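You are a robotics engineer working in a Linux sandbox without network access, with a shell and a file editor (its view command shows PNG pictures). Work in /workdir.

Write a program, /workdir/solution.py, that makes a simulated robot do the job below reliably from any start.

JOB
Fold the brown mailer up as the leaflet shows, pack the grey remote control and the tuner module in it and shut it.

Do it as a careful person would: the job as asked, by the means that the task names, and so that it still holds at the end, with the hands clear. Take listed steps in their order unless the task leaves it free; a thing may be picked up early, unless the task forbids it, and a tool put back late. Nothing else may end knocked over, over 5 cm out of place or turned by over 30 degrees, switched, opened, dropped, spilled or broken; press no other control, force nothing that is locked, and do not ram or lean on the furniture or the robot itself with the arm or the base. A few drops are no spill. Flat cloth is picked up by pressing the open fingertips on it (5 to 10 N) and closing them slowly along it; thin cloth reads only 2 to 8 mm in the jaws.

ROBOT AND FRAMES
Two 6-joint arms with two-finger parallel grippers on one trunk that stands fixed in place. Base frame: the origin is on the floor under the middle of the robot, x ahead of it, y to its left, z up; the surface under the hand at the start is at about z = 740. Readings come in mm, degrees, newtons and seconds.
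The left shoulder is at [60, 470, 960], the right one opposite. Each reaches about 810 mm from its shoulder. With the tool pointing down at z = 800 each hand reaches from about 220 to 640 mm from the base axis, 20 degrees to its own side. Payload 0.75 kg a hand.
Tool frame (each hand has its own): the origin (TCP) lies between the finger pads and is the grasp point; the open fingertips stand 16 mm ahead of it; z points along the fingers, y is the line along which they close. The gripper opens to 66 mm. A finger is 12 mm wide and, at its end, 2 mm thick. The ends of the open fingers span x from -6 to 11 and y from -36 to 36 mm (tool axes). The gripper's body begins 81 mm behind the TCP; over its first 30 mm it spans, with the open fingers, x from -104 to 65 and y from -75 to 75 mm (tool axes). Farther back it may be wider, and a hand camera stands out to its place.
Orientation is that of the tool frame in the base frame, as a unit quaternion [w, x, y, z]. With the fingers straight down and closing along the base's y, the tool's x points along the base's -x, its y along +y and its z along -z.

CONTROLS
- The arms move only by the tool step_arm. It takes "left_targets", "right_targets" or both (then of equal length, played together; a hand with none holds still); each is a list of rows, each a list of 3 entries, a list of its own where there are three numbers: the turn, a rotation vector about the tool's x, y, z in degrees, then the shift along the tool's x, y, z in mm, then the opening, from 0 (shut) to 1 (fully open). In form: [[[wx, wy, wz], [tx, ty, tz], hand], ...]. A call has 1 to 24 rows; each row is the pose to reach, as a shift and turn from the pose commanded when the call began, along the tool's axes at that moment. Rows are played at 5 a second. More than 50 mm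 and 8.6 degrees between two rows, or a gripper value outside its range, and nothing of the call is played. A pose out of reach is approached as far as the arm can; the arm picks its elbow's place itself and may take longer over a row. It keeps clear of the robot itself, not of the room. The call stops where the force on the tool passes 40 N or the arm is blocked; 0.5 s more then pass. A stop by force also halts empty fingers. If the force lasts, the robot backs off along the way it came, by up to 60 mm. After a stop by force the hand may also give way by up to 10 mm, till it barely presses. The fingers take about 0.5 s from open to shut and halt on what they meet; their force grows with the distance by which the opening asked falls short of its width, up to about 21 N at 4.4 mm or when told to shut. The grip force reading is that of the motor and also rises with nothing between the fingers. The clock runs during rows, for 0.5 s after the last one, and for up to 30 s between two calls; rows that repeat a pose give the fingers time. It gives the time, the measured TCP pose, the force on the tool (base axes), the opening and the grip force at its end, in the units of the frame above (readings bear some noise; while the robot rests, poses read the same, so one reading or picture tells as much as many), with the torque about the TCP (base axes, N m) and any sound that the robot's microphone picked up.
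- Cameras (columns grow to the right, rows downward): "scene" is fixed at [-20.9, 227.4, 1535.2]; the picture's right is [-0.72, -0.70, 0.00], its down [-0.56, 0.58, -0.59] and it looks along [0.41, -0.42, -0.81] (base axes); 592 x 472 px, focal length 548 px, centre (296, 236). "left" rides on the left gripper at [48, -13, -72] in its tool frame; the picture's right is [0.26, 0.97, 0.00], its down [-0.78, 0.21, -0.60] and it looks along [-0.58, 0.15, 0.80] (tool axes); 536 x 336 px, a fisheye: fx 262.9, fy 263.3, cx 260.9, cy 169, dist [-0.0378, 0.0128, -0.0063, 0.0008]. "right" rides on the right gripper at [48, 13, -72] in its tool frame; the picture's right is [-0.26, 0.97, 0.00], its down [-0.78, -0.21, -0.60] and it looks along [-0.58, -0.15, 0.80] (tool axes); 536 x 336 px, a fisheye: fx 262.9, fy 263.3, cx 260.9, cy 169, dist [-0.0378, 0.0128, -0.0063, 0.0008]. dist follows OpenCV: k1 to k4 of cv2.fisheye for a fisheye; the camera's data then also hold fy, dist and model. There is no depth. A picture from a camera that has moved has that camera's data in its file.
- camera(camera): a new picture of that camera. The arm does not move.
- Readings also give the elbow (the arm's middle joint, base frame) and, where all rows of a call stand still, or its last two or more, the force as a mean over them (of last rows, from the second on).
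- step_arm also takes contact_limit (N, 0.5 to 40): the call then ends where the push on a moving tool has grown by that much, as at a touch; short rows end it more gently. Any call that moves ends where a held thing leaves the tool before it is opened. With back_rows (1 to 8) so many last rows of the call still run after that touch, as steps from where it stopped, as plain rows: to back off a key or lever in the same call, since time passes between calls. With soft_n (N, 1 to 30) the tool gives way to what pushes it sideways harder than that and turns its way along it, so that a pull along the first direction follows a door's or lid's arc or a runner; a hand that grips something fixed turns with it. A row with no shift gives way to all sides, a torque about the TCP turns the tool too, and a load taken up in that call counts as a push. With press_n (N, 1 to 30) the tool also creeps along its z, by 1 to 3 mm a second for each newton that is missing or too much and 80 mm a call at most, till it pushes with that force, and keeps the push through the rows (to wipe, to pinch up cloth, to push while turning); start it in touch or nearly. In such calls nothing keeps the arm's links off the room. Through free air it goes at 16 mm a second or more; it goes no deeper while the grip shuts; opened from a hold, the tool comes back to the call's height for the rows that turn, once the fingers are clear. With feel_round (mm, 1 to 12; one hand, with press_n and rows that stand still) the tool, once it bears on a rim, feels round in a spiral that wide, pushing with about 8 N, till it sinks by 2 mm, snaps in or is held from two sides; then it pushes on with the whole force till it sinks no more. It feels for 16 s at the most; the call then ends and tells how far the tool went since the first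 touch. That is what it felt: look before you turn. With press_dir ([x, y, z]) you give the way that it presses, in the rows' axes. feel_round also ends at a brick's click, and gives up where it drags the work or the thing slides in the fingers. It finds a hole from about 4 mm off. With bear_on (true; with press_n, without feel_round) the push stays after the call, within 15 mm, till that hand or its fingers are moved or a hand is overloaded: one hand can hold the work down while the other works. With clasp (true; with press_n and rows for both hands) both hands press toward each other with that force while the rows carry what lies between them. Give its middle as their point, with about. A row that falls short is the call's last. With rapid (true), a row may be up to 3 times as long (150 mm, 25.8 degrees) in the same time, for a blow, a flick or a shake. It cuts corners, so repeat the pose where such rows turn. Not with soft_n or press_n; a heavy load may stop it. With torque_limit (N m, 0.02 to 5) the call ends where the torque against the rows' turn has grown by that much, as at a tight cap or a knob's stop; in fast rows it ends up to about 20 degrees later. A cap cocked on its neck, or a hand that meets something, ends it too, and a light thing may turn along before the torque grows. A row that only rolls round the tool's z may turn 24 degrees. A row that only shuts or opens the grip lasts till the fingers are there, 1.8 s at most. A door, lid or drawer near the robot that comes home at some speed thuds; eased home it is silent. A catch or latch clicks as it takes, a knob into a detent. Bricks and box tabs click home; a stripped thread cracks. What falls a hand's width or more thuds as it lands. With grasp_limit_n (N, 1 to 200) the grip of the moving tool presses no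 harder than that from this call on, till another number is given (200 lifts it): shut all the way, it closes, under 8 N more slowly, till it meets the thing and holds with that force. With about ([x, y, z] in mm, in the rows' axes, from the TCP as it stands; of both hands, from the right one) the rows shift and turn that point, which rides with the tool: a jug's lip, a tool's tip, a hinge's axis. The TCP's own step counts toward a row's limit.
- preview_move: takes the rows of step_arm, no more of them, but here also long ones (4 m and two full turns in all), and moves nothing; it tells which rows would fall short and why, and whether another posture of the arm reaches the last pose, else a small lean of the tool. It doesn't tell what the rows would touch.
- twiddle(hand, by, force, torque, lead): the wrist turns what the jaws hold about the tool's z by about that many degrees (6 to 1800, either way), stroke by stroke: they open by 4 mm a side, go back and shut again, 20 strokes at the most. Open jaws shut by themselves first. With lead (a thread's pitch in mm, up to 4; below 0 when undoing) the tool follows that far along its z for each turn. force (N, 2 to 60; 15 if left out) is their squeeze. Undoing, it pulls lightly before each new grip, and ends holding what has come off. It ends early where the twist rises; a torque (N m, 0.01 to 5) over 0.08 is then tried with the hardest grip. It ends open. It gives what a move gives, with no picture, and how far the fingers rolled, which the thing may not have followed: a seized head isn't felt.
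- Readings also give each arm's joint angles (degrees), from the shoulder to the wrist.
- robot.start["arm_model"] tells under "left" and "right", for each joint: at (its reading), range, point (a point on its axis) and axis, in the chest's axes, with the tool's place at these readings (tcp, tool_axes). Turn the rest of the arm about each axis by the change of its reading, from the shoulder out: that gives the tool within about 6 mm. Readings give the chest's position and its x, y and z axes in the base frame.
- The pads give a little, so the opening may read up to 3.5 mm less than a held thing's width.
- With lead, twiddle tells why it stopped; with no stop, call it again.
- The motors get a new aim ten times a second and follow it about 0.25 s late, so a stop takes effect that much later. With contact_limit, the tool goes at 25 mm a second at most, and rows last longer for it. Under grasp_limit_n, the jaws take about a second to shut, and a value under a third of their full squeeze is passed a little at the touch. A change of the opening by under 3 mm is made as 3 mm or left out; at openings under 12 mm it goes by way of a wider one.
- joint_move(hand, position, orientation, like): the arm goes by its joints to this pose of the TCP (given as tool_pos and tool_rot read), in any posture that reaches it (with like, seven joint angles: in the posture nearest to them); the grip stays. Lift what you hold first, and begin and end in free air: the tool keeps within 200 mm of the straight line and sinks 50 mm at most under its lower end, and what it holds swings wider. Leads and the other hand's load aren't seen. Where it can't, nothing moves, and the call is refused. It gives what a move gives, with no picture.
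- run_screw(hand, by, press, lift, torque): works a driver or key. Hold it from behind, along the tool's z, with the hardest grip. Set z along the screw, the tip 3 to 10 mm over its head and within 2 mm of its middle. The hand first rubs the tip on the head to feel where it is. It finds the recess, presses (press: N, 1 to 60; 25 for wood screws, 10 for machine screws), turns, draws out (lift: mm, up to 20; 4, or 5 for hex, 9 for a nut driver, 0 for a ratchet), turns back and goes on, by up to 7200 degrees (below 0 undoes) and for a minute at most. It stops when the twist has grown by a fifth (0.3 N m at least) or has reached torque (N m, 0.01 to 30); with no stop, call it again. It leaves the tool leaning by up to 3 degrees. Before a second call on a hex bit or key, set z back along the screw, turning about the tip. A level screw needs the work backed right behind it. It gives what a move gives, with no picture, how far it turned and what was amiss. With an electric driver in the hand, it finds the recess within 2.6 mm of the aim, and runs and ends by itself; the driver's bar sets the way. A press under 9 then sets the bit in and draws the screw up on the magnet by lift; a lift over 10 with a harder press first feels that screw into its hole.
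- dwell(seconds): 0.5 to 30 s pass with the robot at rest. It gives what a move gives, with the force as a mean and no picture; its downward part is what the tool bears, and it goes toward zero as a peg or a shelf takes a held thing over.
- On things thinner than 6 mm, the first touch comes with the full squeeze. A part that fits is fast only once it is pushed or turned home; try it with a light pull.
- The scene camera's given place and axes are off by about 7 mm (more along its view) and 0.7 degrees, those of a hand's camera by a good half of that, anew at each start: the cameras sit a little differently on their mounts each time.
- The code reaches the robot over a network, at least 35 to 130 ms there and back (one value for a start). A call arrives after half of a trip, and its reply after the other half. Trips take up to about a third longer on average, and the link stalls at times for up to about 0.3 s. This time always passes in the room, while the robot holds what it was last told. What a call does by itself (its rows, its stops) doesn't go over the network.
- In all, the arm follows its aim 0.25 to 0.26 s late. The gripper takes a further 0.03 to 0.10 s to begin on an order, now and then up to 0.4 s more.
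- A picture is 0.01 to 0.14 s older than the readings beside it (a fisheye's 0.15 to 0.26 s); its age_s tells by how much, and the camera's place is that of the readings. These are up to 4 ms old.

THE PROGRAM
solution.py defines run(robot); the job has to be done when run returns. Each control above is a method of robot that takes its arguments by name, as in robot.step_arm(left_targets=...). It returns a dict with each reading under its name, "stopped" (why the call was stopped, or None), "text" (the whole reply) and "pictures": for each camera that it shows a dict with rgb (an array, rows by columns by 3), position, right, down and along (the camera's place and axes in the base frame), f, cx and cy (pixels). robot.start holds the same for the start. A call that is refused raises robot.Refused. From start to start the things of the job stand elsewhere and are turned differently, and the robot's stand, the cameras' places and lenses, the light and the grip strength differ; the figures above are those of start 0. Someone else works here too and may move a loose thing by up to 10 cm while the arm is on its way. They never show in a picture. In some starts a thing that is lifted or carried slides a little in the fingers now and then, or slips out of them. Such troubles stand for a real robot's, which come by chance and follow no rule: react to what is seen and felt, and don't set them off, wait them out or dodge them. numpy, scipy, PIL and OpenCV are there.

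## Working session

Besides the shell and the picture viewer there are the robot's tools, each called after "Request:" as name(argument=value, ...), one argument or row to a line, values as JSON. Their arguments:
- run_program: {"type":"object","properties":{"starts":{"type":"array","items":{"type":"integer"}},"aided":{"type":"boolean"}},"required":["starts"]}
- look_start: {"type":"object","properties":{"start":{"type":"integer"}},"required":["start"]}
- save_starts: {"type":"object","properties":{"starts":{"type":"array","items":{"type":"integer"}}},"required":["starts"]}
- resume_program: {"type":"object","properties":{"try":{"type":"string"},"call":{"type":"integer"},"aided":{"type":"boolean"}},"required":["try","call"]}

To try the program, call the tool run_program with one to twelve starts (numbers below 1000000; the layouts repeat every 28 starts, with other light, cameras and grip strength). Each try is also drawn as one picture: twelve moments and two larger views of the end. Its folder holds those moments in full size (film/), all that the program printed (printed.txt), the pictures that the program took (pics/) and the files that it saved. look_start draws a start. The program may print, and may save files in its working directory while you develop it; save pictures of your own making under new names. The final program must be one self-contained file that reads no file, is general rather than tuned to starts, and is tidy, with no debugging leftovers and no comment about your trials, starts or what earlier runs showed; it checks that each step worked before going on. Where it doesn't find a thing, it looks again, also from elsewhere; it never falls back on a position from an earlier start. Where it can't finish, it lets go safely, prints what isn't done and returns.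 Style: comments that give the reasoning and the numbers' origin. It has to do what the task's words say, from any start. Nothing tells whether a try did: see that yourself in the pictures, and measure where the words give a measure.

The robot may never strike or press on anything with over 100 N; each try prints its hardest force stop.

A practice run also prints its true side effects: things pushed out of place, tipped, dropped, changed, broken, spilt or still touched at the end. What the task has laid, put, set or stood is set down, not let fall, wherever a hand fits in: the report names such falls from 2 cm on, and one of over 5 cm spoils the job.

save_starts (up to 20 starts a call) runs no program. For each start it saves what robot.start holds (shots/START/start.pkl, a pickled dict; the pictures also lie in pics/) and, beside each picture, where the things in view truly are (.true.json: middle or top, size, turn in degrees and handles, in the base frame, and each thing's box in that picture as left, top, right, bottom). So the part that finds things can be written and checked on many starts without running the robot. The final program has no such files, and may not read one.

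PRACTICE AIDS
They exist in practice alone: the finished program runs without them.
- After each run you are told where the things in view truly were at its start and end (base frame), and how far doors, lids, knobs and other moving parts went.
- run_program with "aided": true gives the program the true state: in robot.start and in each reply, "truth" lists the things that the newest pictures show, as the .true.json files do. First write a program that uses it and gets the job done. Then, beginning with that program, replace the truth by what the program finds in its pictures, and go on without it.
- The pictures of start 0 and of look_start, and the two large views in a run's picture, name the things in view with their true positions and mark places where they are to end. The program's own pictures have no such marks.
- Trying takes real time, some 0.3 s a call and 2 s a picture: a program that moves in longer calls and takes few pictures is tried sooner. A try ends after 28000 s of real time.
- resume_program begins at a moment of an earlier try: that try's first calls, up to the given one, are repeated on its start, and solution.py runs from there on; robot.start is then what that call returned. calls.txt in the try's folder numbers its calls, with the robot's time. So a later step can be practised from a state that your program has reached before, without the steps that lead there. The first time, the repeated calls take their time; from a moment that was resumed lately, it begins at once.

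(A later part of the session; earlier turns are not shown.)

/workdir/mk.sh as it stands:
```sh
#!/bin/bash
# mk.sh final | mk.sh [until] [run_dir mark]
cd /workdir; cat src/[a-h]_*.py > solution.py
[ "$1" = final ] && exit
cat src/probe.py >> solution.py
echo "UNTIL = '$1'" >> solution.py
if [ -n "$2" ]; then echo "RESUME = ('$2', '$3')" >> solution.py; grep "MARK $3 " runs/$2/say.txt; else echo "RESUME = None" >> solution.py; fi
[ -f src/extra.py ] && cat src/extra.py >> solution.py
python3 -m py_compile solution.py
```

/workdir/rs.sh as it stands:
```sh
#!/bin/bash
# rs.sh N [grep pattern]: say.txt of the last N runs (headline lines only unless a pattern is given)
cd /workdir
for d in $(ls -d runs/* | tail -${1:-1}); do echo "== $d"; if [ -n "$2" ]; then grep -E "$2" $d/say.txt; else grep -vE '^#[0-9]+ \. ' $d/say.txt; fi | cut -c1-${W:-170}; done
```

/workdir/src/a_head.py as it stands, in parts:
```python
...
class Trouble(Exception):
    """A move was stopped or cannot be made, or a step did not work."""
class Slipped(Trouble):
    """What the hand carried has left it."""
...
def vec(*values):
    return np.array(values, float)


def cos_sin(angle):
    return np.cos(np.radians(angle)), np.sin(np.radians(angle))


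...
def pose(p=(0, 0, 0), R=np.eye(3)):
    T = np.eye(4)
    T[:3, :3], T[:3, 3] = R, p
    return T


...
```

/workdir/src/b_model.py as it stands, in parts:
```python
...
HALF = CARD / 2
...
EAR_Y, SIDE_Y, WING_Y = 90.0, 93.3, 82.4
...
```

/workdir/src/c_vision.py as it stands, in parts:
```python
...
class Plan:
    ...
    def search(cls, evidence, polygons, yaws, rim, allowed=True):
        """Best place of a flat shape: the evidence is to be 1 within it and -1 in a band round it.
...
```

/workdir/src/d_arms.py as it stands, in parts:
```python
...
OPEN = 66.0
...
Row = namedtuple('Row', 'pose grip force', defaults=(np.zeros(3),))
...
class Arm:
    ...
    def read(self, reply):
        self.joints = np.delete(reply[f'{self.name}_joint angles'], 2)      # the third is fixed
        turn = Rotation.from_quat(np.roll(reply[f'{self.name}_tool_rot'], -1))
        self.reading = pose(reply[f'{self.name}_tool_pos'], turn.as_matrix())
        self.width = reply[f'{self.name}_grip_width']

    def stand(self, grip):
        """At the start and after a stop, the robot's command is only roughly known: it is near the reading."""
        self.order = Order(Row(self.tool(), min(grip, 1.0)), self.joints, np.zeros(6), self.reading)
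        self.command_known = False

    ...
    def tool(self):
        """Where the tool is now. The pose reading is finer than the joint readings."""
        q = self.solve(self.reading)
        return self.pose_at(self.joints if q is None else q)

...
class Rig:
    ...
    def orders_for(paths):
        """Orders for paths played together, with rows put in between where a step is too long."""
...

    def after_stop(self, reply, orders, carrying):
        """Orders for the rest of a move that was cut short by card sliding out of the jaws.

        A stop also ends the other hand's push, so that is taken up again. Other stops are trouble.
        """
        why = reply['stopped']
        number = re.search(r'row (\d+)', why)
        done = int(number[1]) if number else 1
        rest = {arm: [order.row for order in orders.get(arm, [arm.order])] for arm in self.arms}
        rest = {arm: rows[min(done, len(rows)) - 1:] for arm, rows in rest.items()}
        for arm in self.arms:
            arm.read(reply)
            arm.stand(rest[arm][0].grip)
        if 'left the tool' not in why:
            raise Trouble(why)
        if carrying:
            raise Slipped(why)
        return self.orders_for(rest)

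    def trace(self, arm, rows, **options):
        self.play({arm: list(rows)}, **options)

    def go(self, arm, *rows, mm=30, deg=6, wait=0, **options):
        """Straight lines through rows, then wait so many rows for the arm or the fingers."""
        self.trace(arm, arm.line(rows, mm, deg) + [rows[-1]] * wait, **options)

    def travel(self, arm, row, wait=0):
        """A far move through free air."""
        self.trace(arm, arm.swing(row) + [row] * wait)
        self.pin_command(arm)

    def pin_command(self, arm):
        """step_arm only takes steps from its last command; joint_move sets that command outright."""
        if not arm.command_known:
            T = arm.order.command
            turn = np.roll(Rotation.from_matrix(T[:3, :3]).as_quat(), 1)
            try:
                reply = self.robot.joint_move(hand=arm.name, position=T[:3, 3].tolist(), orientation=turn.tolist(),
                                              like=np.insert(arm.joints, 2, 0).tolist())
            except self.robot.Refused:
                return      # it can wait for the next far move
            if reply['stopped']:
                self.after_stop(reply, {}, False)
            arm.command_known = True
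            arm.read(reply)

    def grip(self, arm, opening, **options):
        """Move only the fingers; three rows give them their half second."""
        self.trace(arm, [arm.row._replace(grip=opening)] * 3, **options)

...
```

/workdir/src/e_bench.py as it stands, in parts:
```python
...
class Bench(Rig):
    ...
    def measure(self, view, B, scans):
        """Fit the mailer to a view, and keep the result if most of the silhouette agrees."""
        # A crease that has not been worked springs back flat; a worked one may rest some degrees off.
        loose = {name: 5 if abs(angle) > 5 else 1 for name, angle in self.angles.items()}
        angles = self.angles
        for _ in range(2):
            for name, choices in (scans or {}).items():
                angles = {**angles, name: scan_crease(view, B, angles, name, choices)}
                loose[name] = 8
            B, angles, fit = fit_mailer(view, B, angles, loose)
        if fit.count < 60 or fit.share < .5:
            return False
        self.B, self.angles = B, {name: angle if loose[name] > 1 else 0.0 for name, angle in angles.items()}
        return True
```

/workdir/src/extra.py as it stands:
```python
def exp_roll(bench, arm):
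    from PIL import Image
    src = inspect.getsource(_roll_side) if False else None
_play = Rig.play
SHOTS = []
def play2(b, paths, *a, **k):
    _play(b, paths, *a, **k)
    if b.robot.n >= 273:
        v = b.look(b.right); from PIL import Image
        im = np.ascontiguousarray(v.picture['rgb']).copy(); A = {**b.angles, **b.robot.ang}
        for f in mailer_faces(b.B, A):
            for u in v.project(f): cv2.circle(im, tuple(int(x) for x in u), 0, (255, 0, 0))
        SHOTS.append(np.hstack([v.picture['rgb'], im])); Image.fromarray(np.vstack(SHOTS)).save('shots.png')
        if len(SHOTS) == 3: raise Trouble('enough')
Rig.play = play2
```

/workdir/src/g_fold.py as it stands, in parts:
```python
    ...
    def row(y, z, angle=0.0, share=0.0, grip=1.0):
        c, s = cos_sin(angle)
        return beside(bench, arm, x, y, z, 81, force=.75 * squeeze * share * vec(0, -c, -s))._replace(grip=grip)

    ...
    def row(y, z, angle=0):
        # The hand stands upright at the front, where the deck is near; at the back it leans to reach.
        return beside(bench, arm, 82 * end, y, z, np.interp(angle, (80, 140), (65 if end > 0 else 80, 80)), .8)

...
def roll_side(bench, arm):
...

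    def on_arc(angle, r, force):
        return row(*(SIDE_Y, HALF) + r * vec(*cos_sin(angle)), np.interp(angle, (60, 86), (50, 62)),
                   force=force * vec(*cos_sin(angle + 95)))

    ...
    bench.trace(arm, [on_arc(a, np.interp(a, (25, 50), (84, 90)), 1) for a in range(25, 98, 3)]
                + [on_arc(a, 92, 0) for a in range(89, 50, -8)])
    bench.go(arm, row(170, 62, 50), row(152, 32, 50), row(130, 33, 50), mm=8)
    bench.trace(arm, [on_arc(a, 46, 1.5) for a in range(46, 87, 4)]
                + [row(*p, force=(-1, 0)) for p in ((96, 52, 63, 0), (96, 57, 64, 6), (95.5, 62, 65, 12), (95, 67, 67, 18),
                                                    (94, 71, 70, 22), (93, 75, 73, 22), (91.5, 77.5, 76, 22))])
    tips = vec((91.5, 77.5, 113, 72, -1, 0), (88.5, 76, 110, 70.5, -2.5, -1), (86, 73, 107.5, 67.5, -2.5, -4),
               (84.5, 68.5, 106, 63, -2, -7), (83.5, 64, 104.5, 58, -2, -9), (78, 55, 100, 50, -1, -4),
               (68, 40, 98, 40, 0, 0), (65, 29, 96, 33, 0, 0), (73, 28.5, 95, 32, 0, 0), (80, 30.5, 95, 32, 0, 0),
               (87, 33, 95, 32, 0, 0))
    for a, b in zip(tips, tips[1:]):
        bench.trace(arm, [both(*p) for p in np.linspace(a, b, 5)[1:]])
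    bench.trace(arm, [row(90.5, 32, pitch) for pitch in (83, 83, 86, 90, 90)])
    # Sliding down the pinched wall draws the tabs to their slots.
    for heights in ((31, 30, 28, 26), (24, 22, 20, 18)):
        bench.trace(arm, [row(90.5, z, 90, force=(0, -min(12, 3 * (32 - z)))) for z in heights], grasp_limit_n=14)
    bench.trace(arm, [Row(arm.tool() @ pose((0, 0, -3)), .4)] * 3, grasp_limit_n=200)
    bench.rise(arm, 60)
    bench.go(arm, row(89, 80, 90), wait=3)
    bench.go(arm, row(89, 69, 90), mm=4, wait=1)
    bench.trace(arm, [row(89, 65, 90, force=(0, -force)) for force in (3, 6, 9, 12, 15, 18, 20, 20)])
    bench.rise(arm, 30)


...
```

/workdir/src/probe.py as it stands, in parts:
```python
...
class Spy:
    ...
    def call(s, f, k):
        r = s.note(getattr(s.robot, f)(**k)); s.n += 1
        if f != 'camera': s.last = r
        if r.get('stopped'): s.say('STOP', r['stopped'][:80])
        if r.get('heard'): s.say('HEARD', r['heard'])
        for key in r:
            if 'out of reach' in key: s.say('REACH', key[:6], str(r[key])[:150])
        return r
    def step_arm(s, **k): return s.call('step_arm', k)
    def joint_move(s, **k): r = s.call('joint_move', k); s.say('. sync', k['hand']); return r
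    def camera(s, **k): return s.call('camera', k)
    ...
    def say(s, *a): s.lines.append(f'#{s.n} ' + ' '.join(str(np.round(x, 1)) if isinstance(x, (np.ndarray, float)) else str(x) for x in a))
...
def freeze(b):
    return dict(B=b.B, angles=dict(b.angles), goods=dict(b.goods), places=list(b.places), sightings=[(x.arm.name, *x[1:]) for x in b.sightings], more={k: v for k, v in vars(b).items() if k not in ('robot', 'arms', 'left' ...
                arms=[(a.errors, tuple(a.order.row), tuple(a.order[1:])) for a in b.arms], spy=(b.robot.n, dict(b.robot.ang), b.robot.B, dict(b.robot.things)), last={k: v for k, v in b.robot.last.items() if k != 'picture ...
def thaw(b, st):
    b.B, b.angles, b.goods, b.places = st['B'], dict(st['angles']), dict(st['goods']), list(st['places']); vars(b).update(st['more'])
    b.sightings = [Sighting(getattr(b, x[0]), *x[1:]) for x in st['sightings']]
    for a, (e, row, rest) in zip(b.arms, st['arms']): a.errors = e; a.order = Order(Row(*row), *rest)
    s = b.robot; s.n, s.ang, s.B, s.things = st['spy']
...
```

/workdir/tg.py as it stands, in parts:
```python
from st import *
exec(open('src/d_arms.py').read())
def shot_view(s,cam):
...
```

View /workdir/v/a.png

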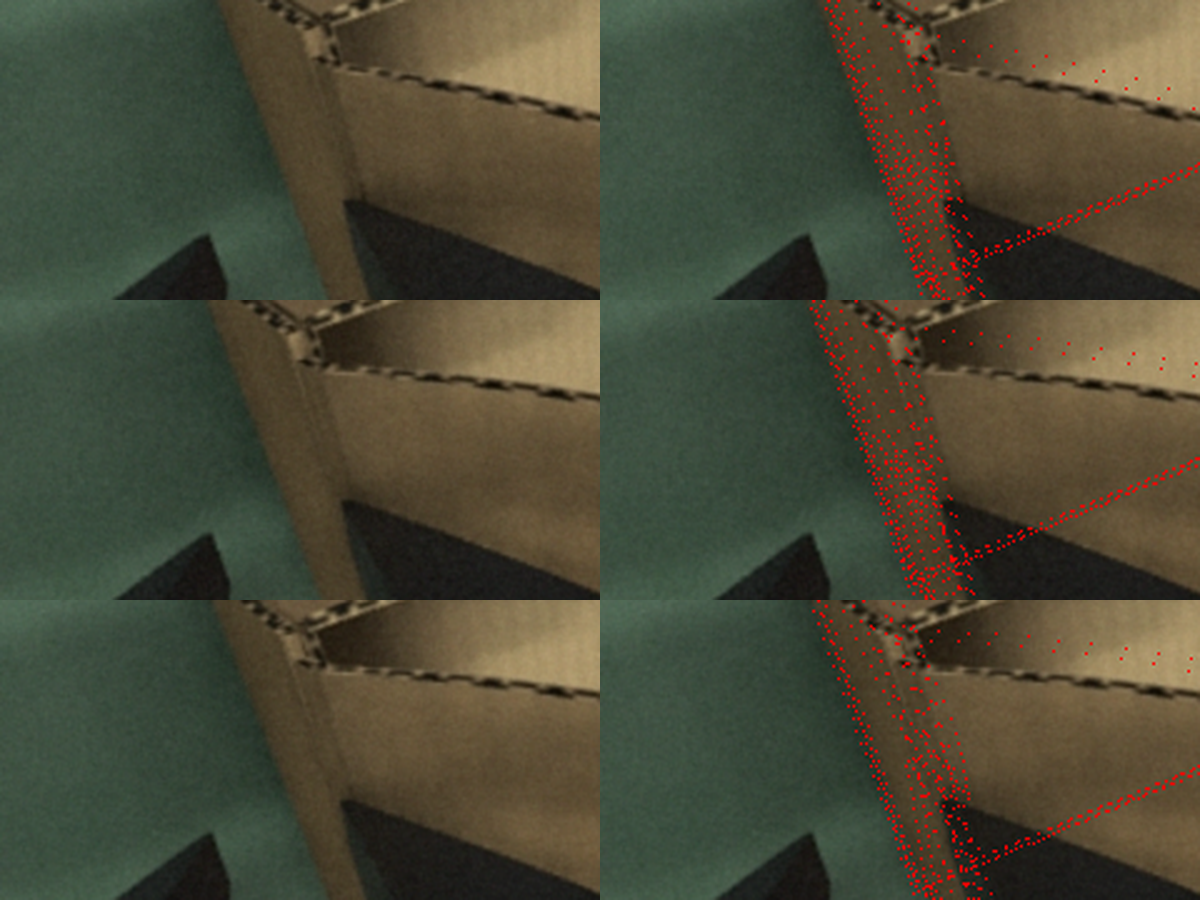

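```bash
cd /workdir && rm src/extra.py && python3 - <<'E'
p='src/g_fold.py'; s=open(p).read()
a=s.index("    def on_arc(angle, r, force):"); b=s.index("               (68, 40, 98, 40, 0, 0)")
s=s[:a]+'''    def on_arc(angle, r, force, pitch=62, width=0):
        return row(*(SIDE_Y, HALF) + r * vec(*cos_sin(angle)), np.interp(angle, (55, 88), (50, pitch)),
                   np.interp(angle, (45, 65), (0, width)), force * vec(*cos_sin(angle + 95)))

    def both(y, z, outer_y, outer_z, *force):
        return row(y, z, np.degrees(np.arctan2(outer_y - y, z - outer_z)), np.hypot(outer_y - y, z - outer_z), force)

    # The finger fits only under the bent inner wall. Lifted by that, the outer wall comes to rest at
    # 50 degrees. The second push is just beyond the inner crease, which leaves that nearly straight.
    bench.travel(arm, row(232, 45, 50))
    bench.go(arm, row(226, 10, 50), mm=12, wait=1)
    bench.go(arm, *(row(*p, 50) for p in ((214, 10), (209, 21), (201, 31), (186, 31), (171, 34))), mm=4)
    bench.trace(arm, [on_arc(a, np.interp(a, (25, 50), (84, 90)), 1) for a in range(25, 98, 3)]
                + [on_arc(a, 92, 0) for a in range(89, 45, -7)])
    bench.go(arm, on_arc(42, 84, 0), on_arc(40, 74, 0), mm=5)
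    bench.trace(arm, [on_arc(a, 74, 1, 76, 22) for a in range(42, 91, 3)])
    tips = vec((93.3, 75.4, 114.5, 70, -1, 0), (90.5, 74.5, 112, 69, -1.5, -4), (87.5, 72.5, 109, 67, -2, -8),
               (85.5, 68.5, 107, 63, -2, -10), (84, 64, 105, 58, -2, -10), (78, 55, 100, 50, -1, -4),
'''+s[b:]
open(p,'w').write(s)
E
./mk.sh lock_left 090_start3 raise_lid
```

```text
#265 MARK raise_lid t 506.2 real 242 
```

Request:
resume_program(
  try="090_start3",
  call=265,
  aided=true,
)

```text
start 3: the program ran to its end; ended at 642 s after 71 calls; force stops 0; side effects: mailer is still touched; mailer right side is still touched; mailer right inner is still touched; picture: runs/093_start3/film.png
truly, at the start (base frame, mm): brown mailer middle [341.0, 79.0, 741.0], turned -105.0 degrees; grey remote control middle [311.0, -274.0, 749.0], turned -155.0 degrees; brown mailer inside top [345.0, 78.0, 743.0], turned -105.0 degrees; tuner module middle [520.0, 322.0, 748.0], turned 24.0 degrees; brown mailer right back ear middle [393.0, -54.0, 741.0], turned to 0.0 degrees (shut 90.0, open 0.0); brown mailer right lid wing middle [481.0, -67.0, 741.0], turned to 0.0 degrees (shut 90.0, open 0.0); brown mailer right inner wall middle [291.0, -105.0, 741.0], turned to 0.0 degrees (shut 90.0, open 0.0); brown mailer right wall top middle [300.0, -73.0, 741.0], turned to 0.0 degrees (shut 90.0, open 0.0); brown mailer right outer wall middle [308.0, -40.0, 741.0], turned to -0.0 degrees (shut 90.0, open 0.0); brown mailer left wall top middle [383.0, 232.0, 741.0], turned to 0.0 degrees (shut 90.0, open 0.0); brown mailer left inner wall middle [392.0, 264.0, 741.0], turned to 0.0 degrees (shut 90.0, open 0.0); brown mailer left outer wall middle [374.0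, 199.0, 741.0], turned to -0.0 degrees (shut 90.0, open 0.0); brown mailer left front ear middle [289.0, 213.0, 741.0], turned to -0.0 degrees (shut 90.0, open 0.0); brown mailer back wall middle [425.0, 56.0, 741.0], turned to -0.0 degrees (shut 90.0, open 0.0); brown mailer lid middle [508.0, 34.0, 741.0], turned to -0.0 degrees (shut 90.0, open 0.0); brown mailer right front ear middle [228.0, -9.0, 741.0], turned to -0.0 degrees (shut 90.0, open 0.0)
truly, at the end (base frame, mm): brown mailer middle [385.0, -14.0, 741.0], turned -88.0 degrees; grey remote control middle [344.0, -370.0, 749.0], turned 175.0 degrees; brown mailer inside top [389.0, -14.0, 743.0], turned -88.0 degrees; tuner module middle [520.0, 322.0, 748.0], turned 24.0 degrees; brown mailer right outer wall middle [388.0, -107.0, 772.0], turned to 90.0 degrees (shut 90.0, open 0.0); brown mailer right inner wall middle [387.0, -101.0, 773.0], turned to 96.8 degrees (shut 90.0, open 0.0); brown mailer right back ear middle [421.0, -103.0, 772.0], turned to 89.6 degrees (shut 90.0, open 0.0); brown mailer right wall top middle [388.0, -104.0, 803.0], turned to 83.6 degrees (shut 90.0, open 0.0); brown mailer left inner wall middle [382.0, 89.0, 804.0], turned to 60.5 degrees (shut 90.0, open 0.0); brown mailer left wall top middle [381.0, 118.0, 792.0], turned to 51.1 degrees (shut 90.0, open 0.0); brown mailer left front ear middle [350.0, 77.0, 771.0], turned to 85.2 degrees (shut 90.0, open 0.0); brown mailer left outer wall middle [382.0, 99.0, 765.0], turned to 50.2 degrees (shut 90.0, open 0.0); brown mailer left lid wing middle [445.0, 92.0, 858.0], turned to 0.1 degrees (shut 90.0, open 0.0); brown mailer left back ear middle [415.0, 80.0, 772.0], turned to 84.0 degrees (shut 90.0, open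 0.0); brown mailer back wall middle [443.0, -12.0, 772.0], turned to 86.9 degrees (shut 90.0, open 0.0); brown mailer front wall middle [328.0, -16.0, 772.0], turned to 88.4 degrees (shut 90.0, open 0.0)
truly, parts that move: brown mailer right back ear turns from 90 (shut) to 0 (open) degrees: 0 at the start, 0 to 90.1 on the way, 89.6 at the end; brown mailer right lid wing turns from 90 (shut) to 0 (open) degrees: 0 at the start, 0 to 0.2 on the way, 0.2 at the end; brown mailer right inner wall turns from 90 (shut) to 0 (open) degrees: 0 at the start, 0 to 110.6 on the way, 96.8 at the end; brown mailer right wall top turns from 90 (shut) to 0 (open) degrees: 0 at the start, 0 to 92.2 on the way, 83.6 at the end; brown mailer right outer wall turns from 90 (shut) to 0 (open) degrees: -0 at the start, -0 to 90.4 on the way, 90 at the end; brown mailer left wall top turns from 90 (shut) to 0 (open) degrees: 0 at the start, 0 to 98.9 on the way, 51.1 at the end; brown mailer left inner wall turns from 90 (shut) to 0 (open) degrees: 0 at the start, 0 to 105.6 on the way, 60.5 at the end; brown mailer left outer wall turns from 90 (shut) to 0 (open) degrees: -0 at the start, -0 to 90.5 on the way, 50.2 at the end
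#336 FAIL ['lock_left:1386', 'lock_side:1319'] Trouble('the tabs of the left wall did not click home')
```

```bash
cd /workdir && W=135 ./rs.sh 1 "roll_side:(19|2[0-9]|3)|MARK|STOP|SURVEY|HEARD|FAIL" | sed 's/roll_side//'
```

```text
== runs/093_start3
#272 . :19 r [-19.5 151.4  48.5] e [2 1 0] F [-5  4  3] w 0.0 o 21 
#273 . :20 r [-21.1 104.2  72.5] e [1 0 0] F [-6  8  2] w 22.1 o 21 rfear=90 rbear=90 rout=90 rtop=5
#274 . :26 r [-21.  102.9  70.8] e [ 1  2 -1] F [-6  9  6] w 22.1 o 20 rtop=9 rinn=43
#275 . :26 r [-20.9 100.5  69.2] e [ 1  2 -1] F [-4  9 12] w 22.3 o 20 rtop=19 rinn=55
#276 . :26 r [-20.5  97.4  65.5] e [2 1 0] F [-1  6 12] w 22.9 o 21 rtop=47 rinn=53
#277 . :26 r [-25.5  94.8  56.8] e [-3  0 -4] F [ 5 -2  9] w 23.2 o 20 rout=84 rtop=73
#278 . :26 r [-27.   86.5  52. ] e [-5 -3 -1] F [-5  5  4] w 22.1 o 20 rout=88 rinn=62
#279 . :26 r [-23.3  80.5  42.8] e [-1 -3  3] F [-6  6  4] w 30.2 o 20 rout=90 rtop=76
#280 . :26 r [-20.5  81.6  34. ] e [1 1 3] F [-6  8  6] w 30.4 o 20 rtop=88
#281 STOP stopped in row 4 (right hand): the held thing left the tool; the commanded pose 
#282 . :26 r [-17.8  85.1  33.5] e [4 1 3] F [ 4 -3  3] w 22.0 o 16 back=86 rtop=92 rinn=69 B[386 -15   3]
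#283 . :26 r [-17.2  85.8  37.7] e [ 5 -2  6] F [ 4 -5 -2] w 16.2 o 15 rtop=77 rinn=91
#284 . :26 r [-18.7  88.4  38.2] e [ 3 -3  6] F [ 6 -7 -4] w 10.3 o 14 rtop=69 rinn=111
#285 . :27 r [-18.6  88.8  40.1] e [ 3 -2  8] F [-6  7  0] w 8.6 o 16 rtop=79 rinn=101
#286 HEARD click, click
#286 . :30 r [-19.4  88.3  34.3] e [ 3 -2  8] F [ 1  0 19] w 8.8 o 13 
#287 . :30 r [-19.1  88.6  27.6] e [ 3 -2 10] F [-1  3 18] w 9.2 o 16 
#288 . :31 r [-19.9  87.3  36.4] e [ 0 -1  6] F [ 1 -2 -5] w 25.9 o 16  B[384 -14   2]
#289 . :32 r [-18.6  87.5  98.4] e [ 1 -1  8] F [ 0 -1 -5] w 25.9 o 17 
#290 . :33 r [-21.7  85.4  87.8] e [ 0 -4  8] F [-1  2  2] w 0.0 o 17 
#291 . :34 r [-21.2  84.8  77.2] e [ 1 -4  8] F [0 0 2] w 0.0 o 16 
#292 . :35 r [-24.9  87.6  65.3] e [-3 -1  0] F [ 2  0 17] w 0.0 o 14 rtop=83 rinn=96
#293 . :36 r [-21.2  86.4 100. ] e [ 1 -3  5] F [ 1  0 -5] w 0.0 o 16 
#293 MARK lock_right t 558.6 real 27 
#302 SURVEY lock_left:6 r True n236 s0.87 e0.19 B [386. -15.   2.] off [ 2.3 -0.1  0.3] lbear=88/82 rtop=90/83 rinn=90/96
#310 SURVEY lock_left:18 l True n295 s0.83 e0.18 B [388. -16.   2.] off [ 5.4 -1.1  0.4] lbear=87/82 rtop=91/84 rinn=90/97
#316 . :19 l [-22.2 150.5  50.7] e [0 1 2] F [-3  5  3] w 0.0 o 22 
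#317 . :20 l [-23.4 104.1  73.9] e [-1  0  1] F [-6 10  2] w 22.3 o 22 lfear=90 lout=90 ltop=6 linn=29 lbear=90
#318 . :26 l [-23.5 101.1  71.8] e [-2  0  0] F [-4  7  8] w 22.1 o 21 ltop=14 linn=40
#319 . :26 l [-23.3  97.7  68.5] e [-1 -1 -1] F [-3  8 10] w 22.9 o 23 ltop=36 linn=44
#320 . :26 l [-23.4  95.2  63.6] e [-1 -1 -2] F [-1  5  9] w 23.4 o 22 ltop=66 linn=40
#321 . :26 l [-24.8  95.3  57.2] e [-3  1 -4] F [ 3 -3 10] w 23.6 o 20 lout=86 ltop=85
#322 . :26 l [-26.4  86.6  52.7] e [-4 -2  0] F [-3  4  6] w 22.0 o 21 lout=89 ltop=88 linn=42
#323 . :26 l [-23.2  81.   43.4] e [-1 -2  3] F [-4  7  2] w 30.1 o 22 ltop=94
#324 . :26 l [-19.9  81.6  34.9] e [2 1 4] F [-5 12  7] w 31.3 o 22 ltop=99 linn=47
#325 . :26 l [-18.9  86.1  34.7] e [3 2 4] F [-6 12  5] w 22.9 o 21 linn=60
#326 . :26 l [-18.8  87.3  35.7] e [3 0 4] F [ 2 -2  0] w 18.2 o 22 ltop=86 linn=78
#327 . :26 l [-18.5  90.4  36.4] e [ 3 -1  4] F [ 4 -5  0] w 11.3 o 22 ltop=71 linn=104
#328 . :27 l [-18.7  90.3  35.9] e [3 0 4] F [-4  8  3] w 11.2 o 22 
#329 . :30 l [-18.4  89.9  33.9] e [ 4 -1  8] F [-1  4 24] w 11.5 o 19 ltop=69
#330 . :30 l [-18.1  89.8  25.9] e [ 4 -1  8] F [ 1  2 23] w 12.1 o 22 linn=106
#331 . :31 l [-18.1  91.7  26.7] e [ 1  2 -2] F [ 4 -7 -4] w 26.5 o 21 ltop=73 linn=94
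#332 . :32 l [-17.1  91.6  86.7] e [ 2  2 -2] F [ 1 -1 -6] w 25.9 o 21 lfear=85 lout=52 ltop=55 linn=60 lbear=84
#333 . :33 l [-23.3  87.6  82.6] e [-1 -1  3] F [-4  8  1] w 0.0 o 21 
#334 . :34 l [-23.9  87.5  70.1] e [-2 -1  1] F [ 1 -1  3] w 0.0 o 21 
#335 . :35 l [-24.3  88.3  65.1] e [-2 -1  0] F [ 2 -1 26] w 0.0 o 20 ltop=50 linn=70
#336 . :36 l [-24.5  89.7  91. ] e [-2  1 -4] F [ 1 -1 -6] w 0.0 o 23 lout=50 linn=60
#336 FAIL ['lock_left:1386', 'lock_side:1319'] Trouble('the tabs of the left wall did not click home')
```

```bash
cd /workdir && python3 - <<'E'
p='src/d_arms.py'; s=open(p).read()
a=s.index("    def after_stop("); b=s.index("    def trace(")
s=s[:a]+'''    def after_stop(self, reply, orders, carrying):
        """Orders for the rest of a move that was cut short by card sliding out of the jaws.

        A stop also ends the other hand's push, so that is taken up again. Other stops are trouble.
        """
        why = reply['stopped']
        number = re.search(r'row (\\d+)', why)
        done = int(number[1]) if number else 1
        planned = {arm: orders.get(arm, [arm.order]) for arm in self.arms}
        planned = {arm: path[min(done, len(path)) - 1:] for arm, path in planned.items()}
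        for arm in self.arms:
            arm.read(reply)
            arm.stand(planned[arm][0].row.grip)
        if 'left the tool' not in why:
            raise Trouble(why)
        if carrying:
            raise Slipped(why)
        for arm in sorted(self.arms, key=lambda arm: arm in orders):
            self.pin_command(arm, planned[arm][0])
        return self.orders_for({arm: [order.row for order in path] for arm, path in planned.items()})

    def pin_command(self, arm, order):
        """step_arm only takes steps from a command that it does not tell; joint_move sets it outright."""
        if arm.command_known:
            return
        turn = np.roll(Rotation.from_matrix(order.command[:3, :3]).as_quat(), 1)
        try:
            reply = self.robot.joint_move(hand=arm.name, position=order.command[:3, 3].tolist(),
                                          orientation=turn.tolist(), like=np.insert(arm.joints, 2, 0).tolist())
        except self.robot.Refused:
            return      # the next far move tries again
        for each in self.arms:
            each.read(reply)
            if reply['stopped']:
                each.stand(each.row.grip)
        if not reply['stopped']:
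            arm.order, arm.command_known = order, True

'''+s[b:]
a=s.index("    def pin_command(self, arm):"); b=s.index("    def grip(")
s=s[:a]+s[b:]
s=s.replace("        self.pin_command(arm)\n","        self.pin_command(arm, arm.order)\n")
open(p,'w').write(s)
p='src/g_fold.py'; s=open(p).read()
s=s.replace("""    bench.trace(arm, [Row(arm.tool() @ pose((0, 0, -3)), .4)] * 3, grasp_limit_n=200)
""","""    for _ in range(2):
        if bench.clicks < 2:
            # The tabs stick on the floor; a harder pinch lower down has twice the effect on them.
            bench.go(arm, row(90.5, 26, 93, 0)._replace(grip=14 / OPEN), wait=2, grasp_limit_n=200)
            bench.go(arm, row(90.5, 17, 93, 0)._replace(grip=14 / OPEN), mm=3, wait=1)
            bench.grip(arm, 0.0)
            bench.trace(arm, [row(90.5, 17 - k, 93, force=(0, -2 * k)) for k in range(1, 9)])
    bench.trace(arm, [Row(arm.tool() @ pose((0, 0, -3)), .4)] * 3, grasp_limit_n=200)
""")
open(p,'w').write(s)
p='src/probe.py'; s=open(p).read()
s=s.replace("r = s.call('joint_move', k); s.say('. sync', k['hand']); return r","s.say('. sync', k['hand']); return s.call('joint_move', k)")
s=s.replace("for a, (e, row, rest) in zip(b.arms, st['arms']): a.errors = e;","for a, (e, row, rest) in zip(b.arms, st['arms']): a.errors = e; a.command_known = st.get('known', {}).get(a.name, a is b.left);")
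s=s.replace("    return dict(B=b.B, angles","    return dict(known={a.name: a.command_known for a in b.arms}, B=b.B, angles")
open(p,'w').write(s)
E
grep -n "pin_command" src/d_arms.py; ./mk.sh lock_left 090_start3 raise_lid; sed -i "s/a.name, a is b.left)/a.name, True)/" src/probe.py;  ./mk.sh lock_left 090_start3 raise_lid
```

```text
224:            self.pin_command(arm, planned[arm][0])
227:    def pin_command(self, arm, order):
254:        self.pin_command(arm, arm.order)
272:            self.pin_command(arm, arm.order)
#265 MARK raise_lid t 506.2 real 242 
#265 MARK raise_lid t 506.2 real 242 
```

Request:
resume_program(
  try="090_start3",
  call=265,
  aided=true,
)

```text
start 3: the program ran to its end; ended at 657 s after 78 calls; force stops 0; side effects: none; picture: runs/094_start3/film.png
truly, at the start (base frame, mm): brown mailer middle [341.0, 79.0, 741.0], turned -105.0 degrees; grey remote control middle [311.0, -274.0, 749.0], turned -155.0 degrees; brown mailer inside top [345.0, 78.0, 743.0], turned -105.0 degrees; tuner module middle [520.0, 322.0, 748.0], turned 24.0 degrees; brown mailer right back ear middle [393.0, -54.0, 741.0], turned to 0.0 degrees (shut 90.0, open 0.0); brown mailer right lid wing middle [481.0, -67.0, 741.0], turned to 0.0 degrees (shut 90.0, open 0.0); brown mailer right inner wall middle [291.0, -105.0, 741.0], turned to 0.0 degrees (shut 90.0, open 0.0); brown mailer right wall top middle [300.0, -73.0, 741.0], turned to 0.0 degrees (shut 90.0, open 0.0); brown mailer right outer wall middle [308.0, -40.0, 741.0], turned to -0.0 degrees (shut 90.0, open 0.0); brown mailer left wall top middle [383.0, 232.0, 741.0], turned to 0.0 degrees (shut 90.0, open 0.0); brown mailer left inner wall middle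 [392.0, 264.0, 741.0], turned to 0.0 degrees (shut 90.0, open 0.0); brown mailer left outer wall middle [374.0, 199.0, 741.0], turned to -0.0 degrees (shut 90.0, open 0.0); brown mailer left front ear middle [289.0, 213.0, 741.0], turned to -0.0 degrees (shut 90.0, open 0.0); brown mailer back wall middle [425.0, 56.0, 741.0], turned to -0.0 degrees (shut 90.0, open 0.0); brown mailer lid middle [508.0, 34.0, 741.0], turned to -0.0 degrees (shut 90.0, open 0.0); brown mailer right front ear middle [228.0, -9.0, 741.0], turned to -0.0 degrees (shut 90.0, open 0.0)
truly, at the end (base frame, mm): brown mailer middle [370.0, -5.0, 741.0], turned -90.0 degrees; grey remote control middle [344.0, -370.0, 749.0], turned 175.0 degrees; brown mailer inside top [374.0, -5.0, 743.0], turned -90.0 degrees; tuner module middle [520.0, 322.0, 748.0], turned 24.0 degrees; brown mailer right wall top middle [369.0, -95.0, 802.0], turned to 91.3 degrees (shut 90.0, open 0.0); brown mailer right lid wing middle [428.0, -110.0, 858.0], turned to 0.2 degrees (shut 90.0, open 0.0); brown mailer right outer wall middle [369.0, -99.0, 772.0], turned to 89.5 degrees (shut 90.0, open 0.0); brown mailer right inner wall middle [369.0, -92.0, 772.0], turned to 88.0 degrees (shut 90.0, open 0.0); brown mailer lid middle [428.0, -5.0, 857.0], turned to -0.9 degrees (shut 90.0, open 0.0); brown mailer front wall middle [313.0, -5.0, 772.0], turned to 89.3 degrees (shut 90.0, open 0.0); brown mailer tuck flap middle [430.0, -5.0, 939.0], turned to 0.5 degrees (shut 90.0, open 0.0); brown mailer back wall middle [427.0, -5.0, 772.0], turned to 89.4 degrees (shut 90.0, open 0.0); brown mailer left wall top middle [370.0, 85.0, 802.0], turned to 94.4 degrees (shut 90.0, open 0.0); brown mailer left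 inner wall middle [370.0, 81.0, 772.0], turned to 84.9 degrees (shut 90.0, open 0.0); brown mailer left front ear middle [338.0, 85.0, 771.0], turned to 89.5 degrees (shut 90.0, open 0.0); brown mailer left outer wall middle [370.0, 88.0, 772.0], turned to 89.6 degrees (shut 90.0, open 0.0)
truly, parts that move: brown mailer right back ear turns from 90 (shut) to 0 (open) degrees: 0 at the start, 0 to 90.1 on the way, 89.5 at the end; brown mailer right lid wing turns from 90 (shut) to 0 (open) degrees: 0 at the start, 0 to 0.2 on the way, 0.2 at the end; brown mailer right inner wall turns from 90 (shut) to 0 (open) degrees: 0 at the start, 0 to 110.2 on the way, 88 at the end; brown mailer right wall top turns from 90 (shut) to 0 (open) degrees: 0 at the start, 0 to 95 on the way, 91.3 at the end; brown mailer right outer wall turns from 90 (shut) to 0 (open) degrees: -0 at the start, -0 to 90.4 on the way, 89.5 at the end; brown mailer left wall top turns from 90 (shut) to 0 (open) degrees: 0 at the start, 0 to 98.8 on the way, 94.4 at the end; brown mailer left inner wall turns from 90 (shut) to 0 (open) degrees: 0 at the start, 0 to 108.8 on the way, 84.9 at the end; brown mailer left outer wall turns from 90 (shut) to 0 (open) degrees: -0 at the start, -0 to 90.5 on the way, 89.6 at the end
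ok
```

```bash
cd /workdir && W=125 ./rs.sh 1 "roll_side:(2[6-9]|3|4)|sync|MARK|STOP|HEARD|FAIL" | sed 's/roll_side//'
```

```text
== runs/094_start3
#273 . :26 r [-21.4 102.7  71.3] e [1 1 0] F [-2  7  7] w 22.1 o 19 rtop=8 rinn=44
#274 . :26 r [-21.3  99.9  69.1] e [ 1  2 -1] F [-3  9 11] w 22.1 o 20 rtop=19 rinn=58
#275 . :26 r [-21.1  97.3  65.9] e [1 1 0] F [-1  5 11] w 22.9 o 21 rtop=42
#276 . :26 r [-23.8  96.1  57.6] e [-2  2 -3] F [ 4 -2  9] w 23.2 o 20 rout=86 rtop=77 rinn=53
#277 . :26 r [-26.1  87.1  52.1] e [-4 -2  0] F [-5  6  5] w 22.0 o 21 rout=88 rtop=75 rinn=59
#278 . :26 r [-23.2  81.1  42.7] e [-1 -2  3] F [-5  7  3] w 29.5 o 21 rout=90 rinn=62
#279 . :26 r [-20.2  82.   34.3] e [2 1 3] F [-6  8  5] w 29.9 o 20 rtop=88
#280 STOP stopped in row 4 (right hand): the held thing left the tool; the commanded pose 
#280 . sync left
#281 . sync right
#283 . :26 r [-18.5  85.8  33.1] e [3 2 3] F [-5  9  4] w 22.0 o 22 back=86 rtop=92 rinn=70
#284 . :26 r [-18.7  87.2  33.7] e [3 0 2] F [ 4 -5  2] w 17.1 o 21 rtop=79 rinn=88
#285 . :26 r [-19.1  90.5  34.1] e [ 3 -1  2] F [ 5 -6  0] w 9.7 o 21 rtop=70 rinn=110
#286 HEARD click, click
#286 . :27 r [-20.5  91.3  33.5] e [2 1 2] F [-4  6  1] w 8.6 o 20 rtop=80 rinn=100
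#287 . :30 r [-20.   90.8  31.6] e [2 0 6] F [ 0  2 22] w 9.2 o 21 
#288 . :30 r [-20.6  91.4  22.4] e [1 1 4] F [ 0  2 19] w 9.4 o 22 
#289 . :38 r [-22.6  94.8  22.9] e [-1  3 -3] F [ 5 -7 -5] w 26.3 o 22 rinn=98
#290 . :39 r [-21.4  94.4  83.9] e [ 0  3 -1] F [ 2 -2 -5] w 26.3 o 21 
#291 . :40 r [-23.3  87.3  80.8] e [-1 -2  1] F [-3  4  2] w 0.0 o 21 
#292 . :41 r [-22.8  87.3  70.3] e [-1 -2  1] F [ 1 -1  3] w 0.0 o 21 
#293 . :42 r [-23.6  88.4  63.8] e [-2 -1 -1] F [ 0  3 24] w 0.0 o 19 rtop=95 rinn=85
#294 . :43 r [-22.8  90.   91.7] e [-1  1 -3] F [ 0  0 -5] w 0.0 o 21 
#294 MARK lock_right t 560.2 real 28 
#317 . :26 l [-23.2 101.5  72. ] e [-1  0  0] F [-5  9  7] w 21.4 o 22 ltop=14 linn=41
#318 . :26 l [-23.2  97.8  68.2] e [-1  0 -2] F [-3  8 10] w 22.0 o 22 ltop=39 linn=43
#319 . :26 l [-23.3  95.5  62.6] e [-1 -1 -3] F [-1  5  8] w 22.5 o 23 ltop=71 linn=39
#320 . :26 l [-25.4  95.   56.4] e [-3  0 -5] F [ 2 -1  8] w 22.9 o 23 lout=87 ltop=90
#321 . :26 l [-26.8  86.5  52.5] e [-5 -2  0] F [-4  6  4] w 22.7 o 22 lout=90 ltop=88
#322 . :26 l [-22.7  82.1  43.6] e [-1 -1  4] F [-7 10  5] w 28.8 o 23 ltop=94 linn=43
#323 . :26 l [-19.1  82.1  34.9] e [3 2 4] F [-6 11  6] w 31.3 o 22 ltop=99 linn=47
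#324 STOP stopped in row 4 (left hand): the held thing left the tool; the commanded pose i
#324 . sync right
#325 . sync left
#327 . :26 l [-18.5  87.3  34.9] e [3 3 5] F [-7 14  8] w 21.8 o 23 ltop=97 linn=62 B[385 -18   1]
#328 . :26 l [-18.2  88.3  35.5] e [4 1 4] F [ 4 -5  2] w 18.2 o 23 ltop=84 linn=80
#329 . :26 l [-17.9  91.6  36.4] e [4 1 4] F [ 4 -4  2] w 10.4 o 23 ltop=70 linn=108
#330 . :27 l [-18.1  91.7  35.9] e [4 1 4] F [-5 10  4] w 9.5 o 22 
#331 . :30 l [-18.   91.6  33.6] e [4 1 8] F [-1  5 23] w 10.1 o 22 
#332 HEARD click, click
#332 . :30 l [-19.   92.4  19.6] e [3 2 2] F [ 4  0 18] w 9.0 o 22 back=88 ltop=83 linn=98
#333 . :38 l [-23.7  95.8  16.4] e [-4  3 -6] F [ 3 -5 -6] w 25.9 o 24 linn=96
#334 . :39 l [-20.7  92.3  78. ] e [-1  0 -5] F [ 0 -1 -4] w 25.9 o 23 
#335 . :40 l [-23.6  87.5  79.5] e [-2 -1 -1] F [-5  7  1] w 0.0 o 22 
#336 . :41 l [-23.4  87.9  68.5] e [-1 -1  0] F [ 0 -1  3] w 0.0 o 21 
#337 . :42 l [-24.6  88.7  62.8] e [-3  0 -2] F [ 3 -4 22] w 0.0 o 20 ltop=95 linn=86
#338 . :43 l [-25.7  89.3  91.8] e [-4  0 -3] F [ 1 -2 -5] w 0.0 o 20 
#343 MARK lock_left t 657.4 real 76 
```

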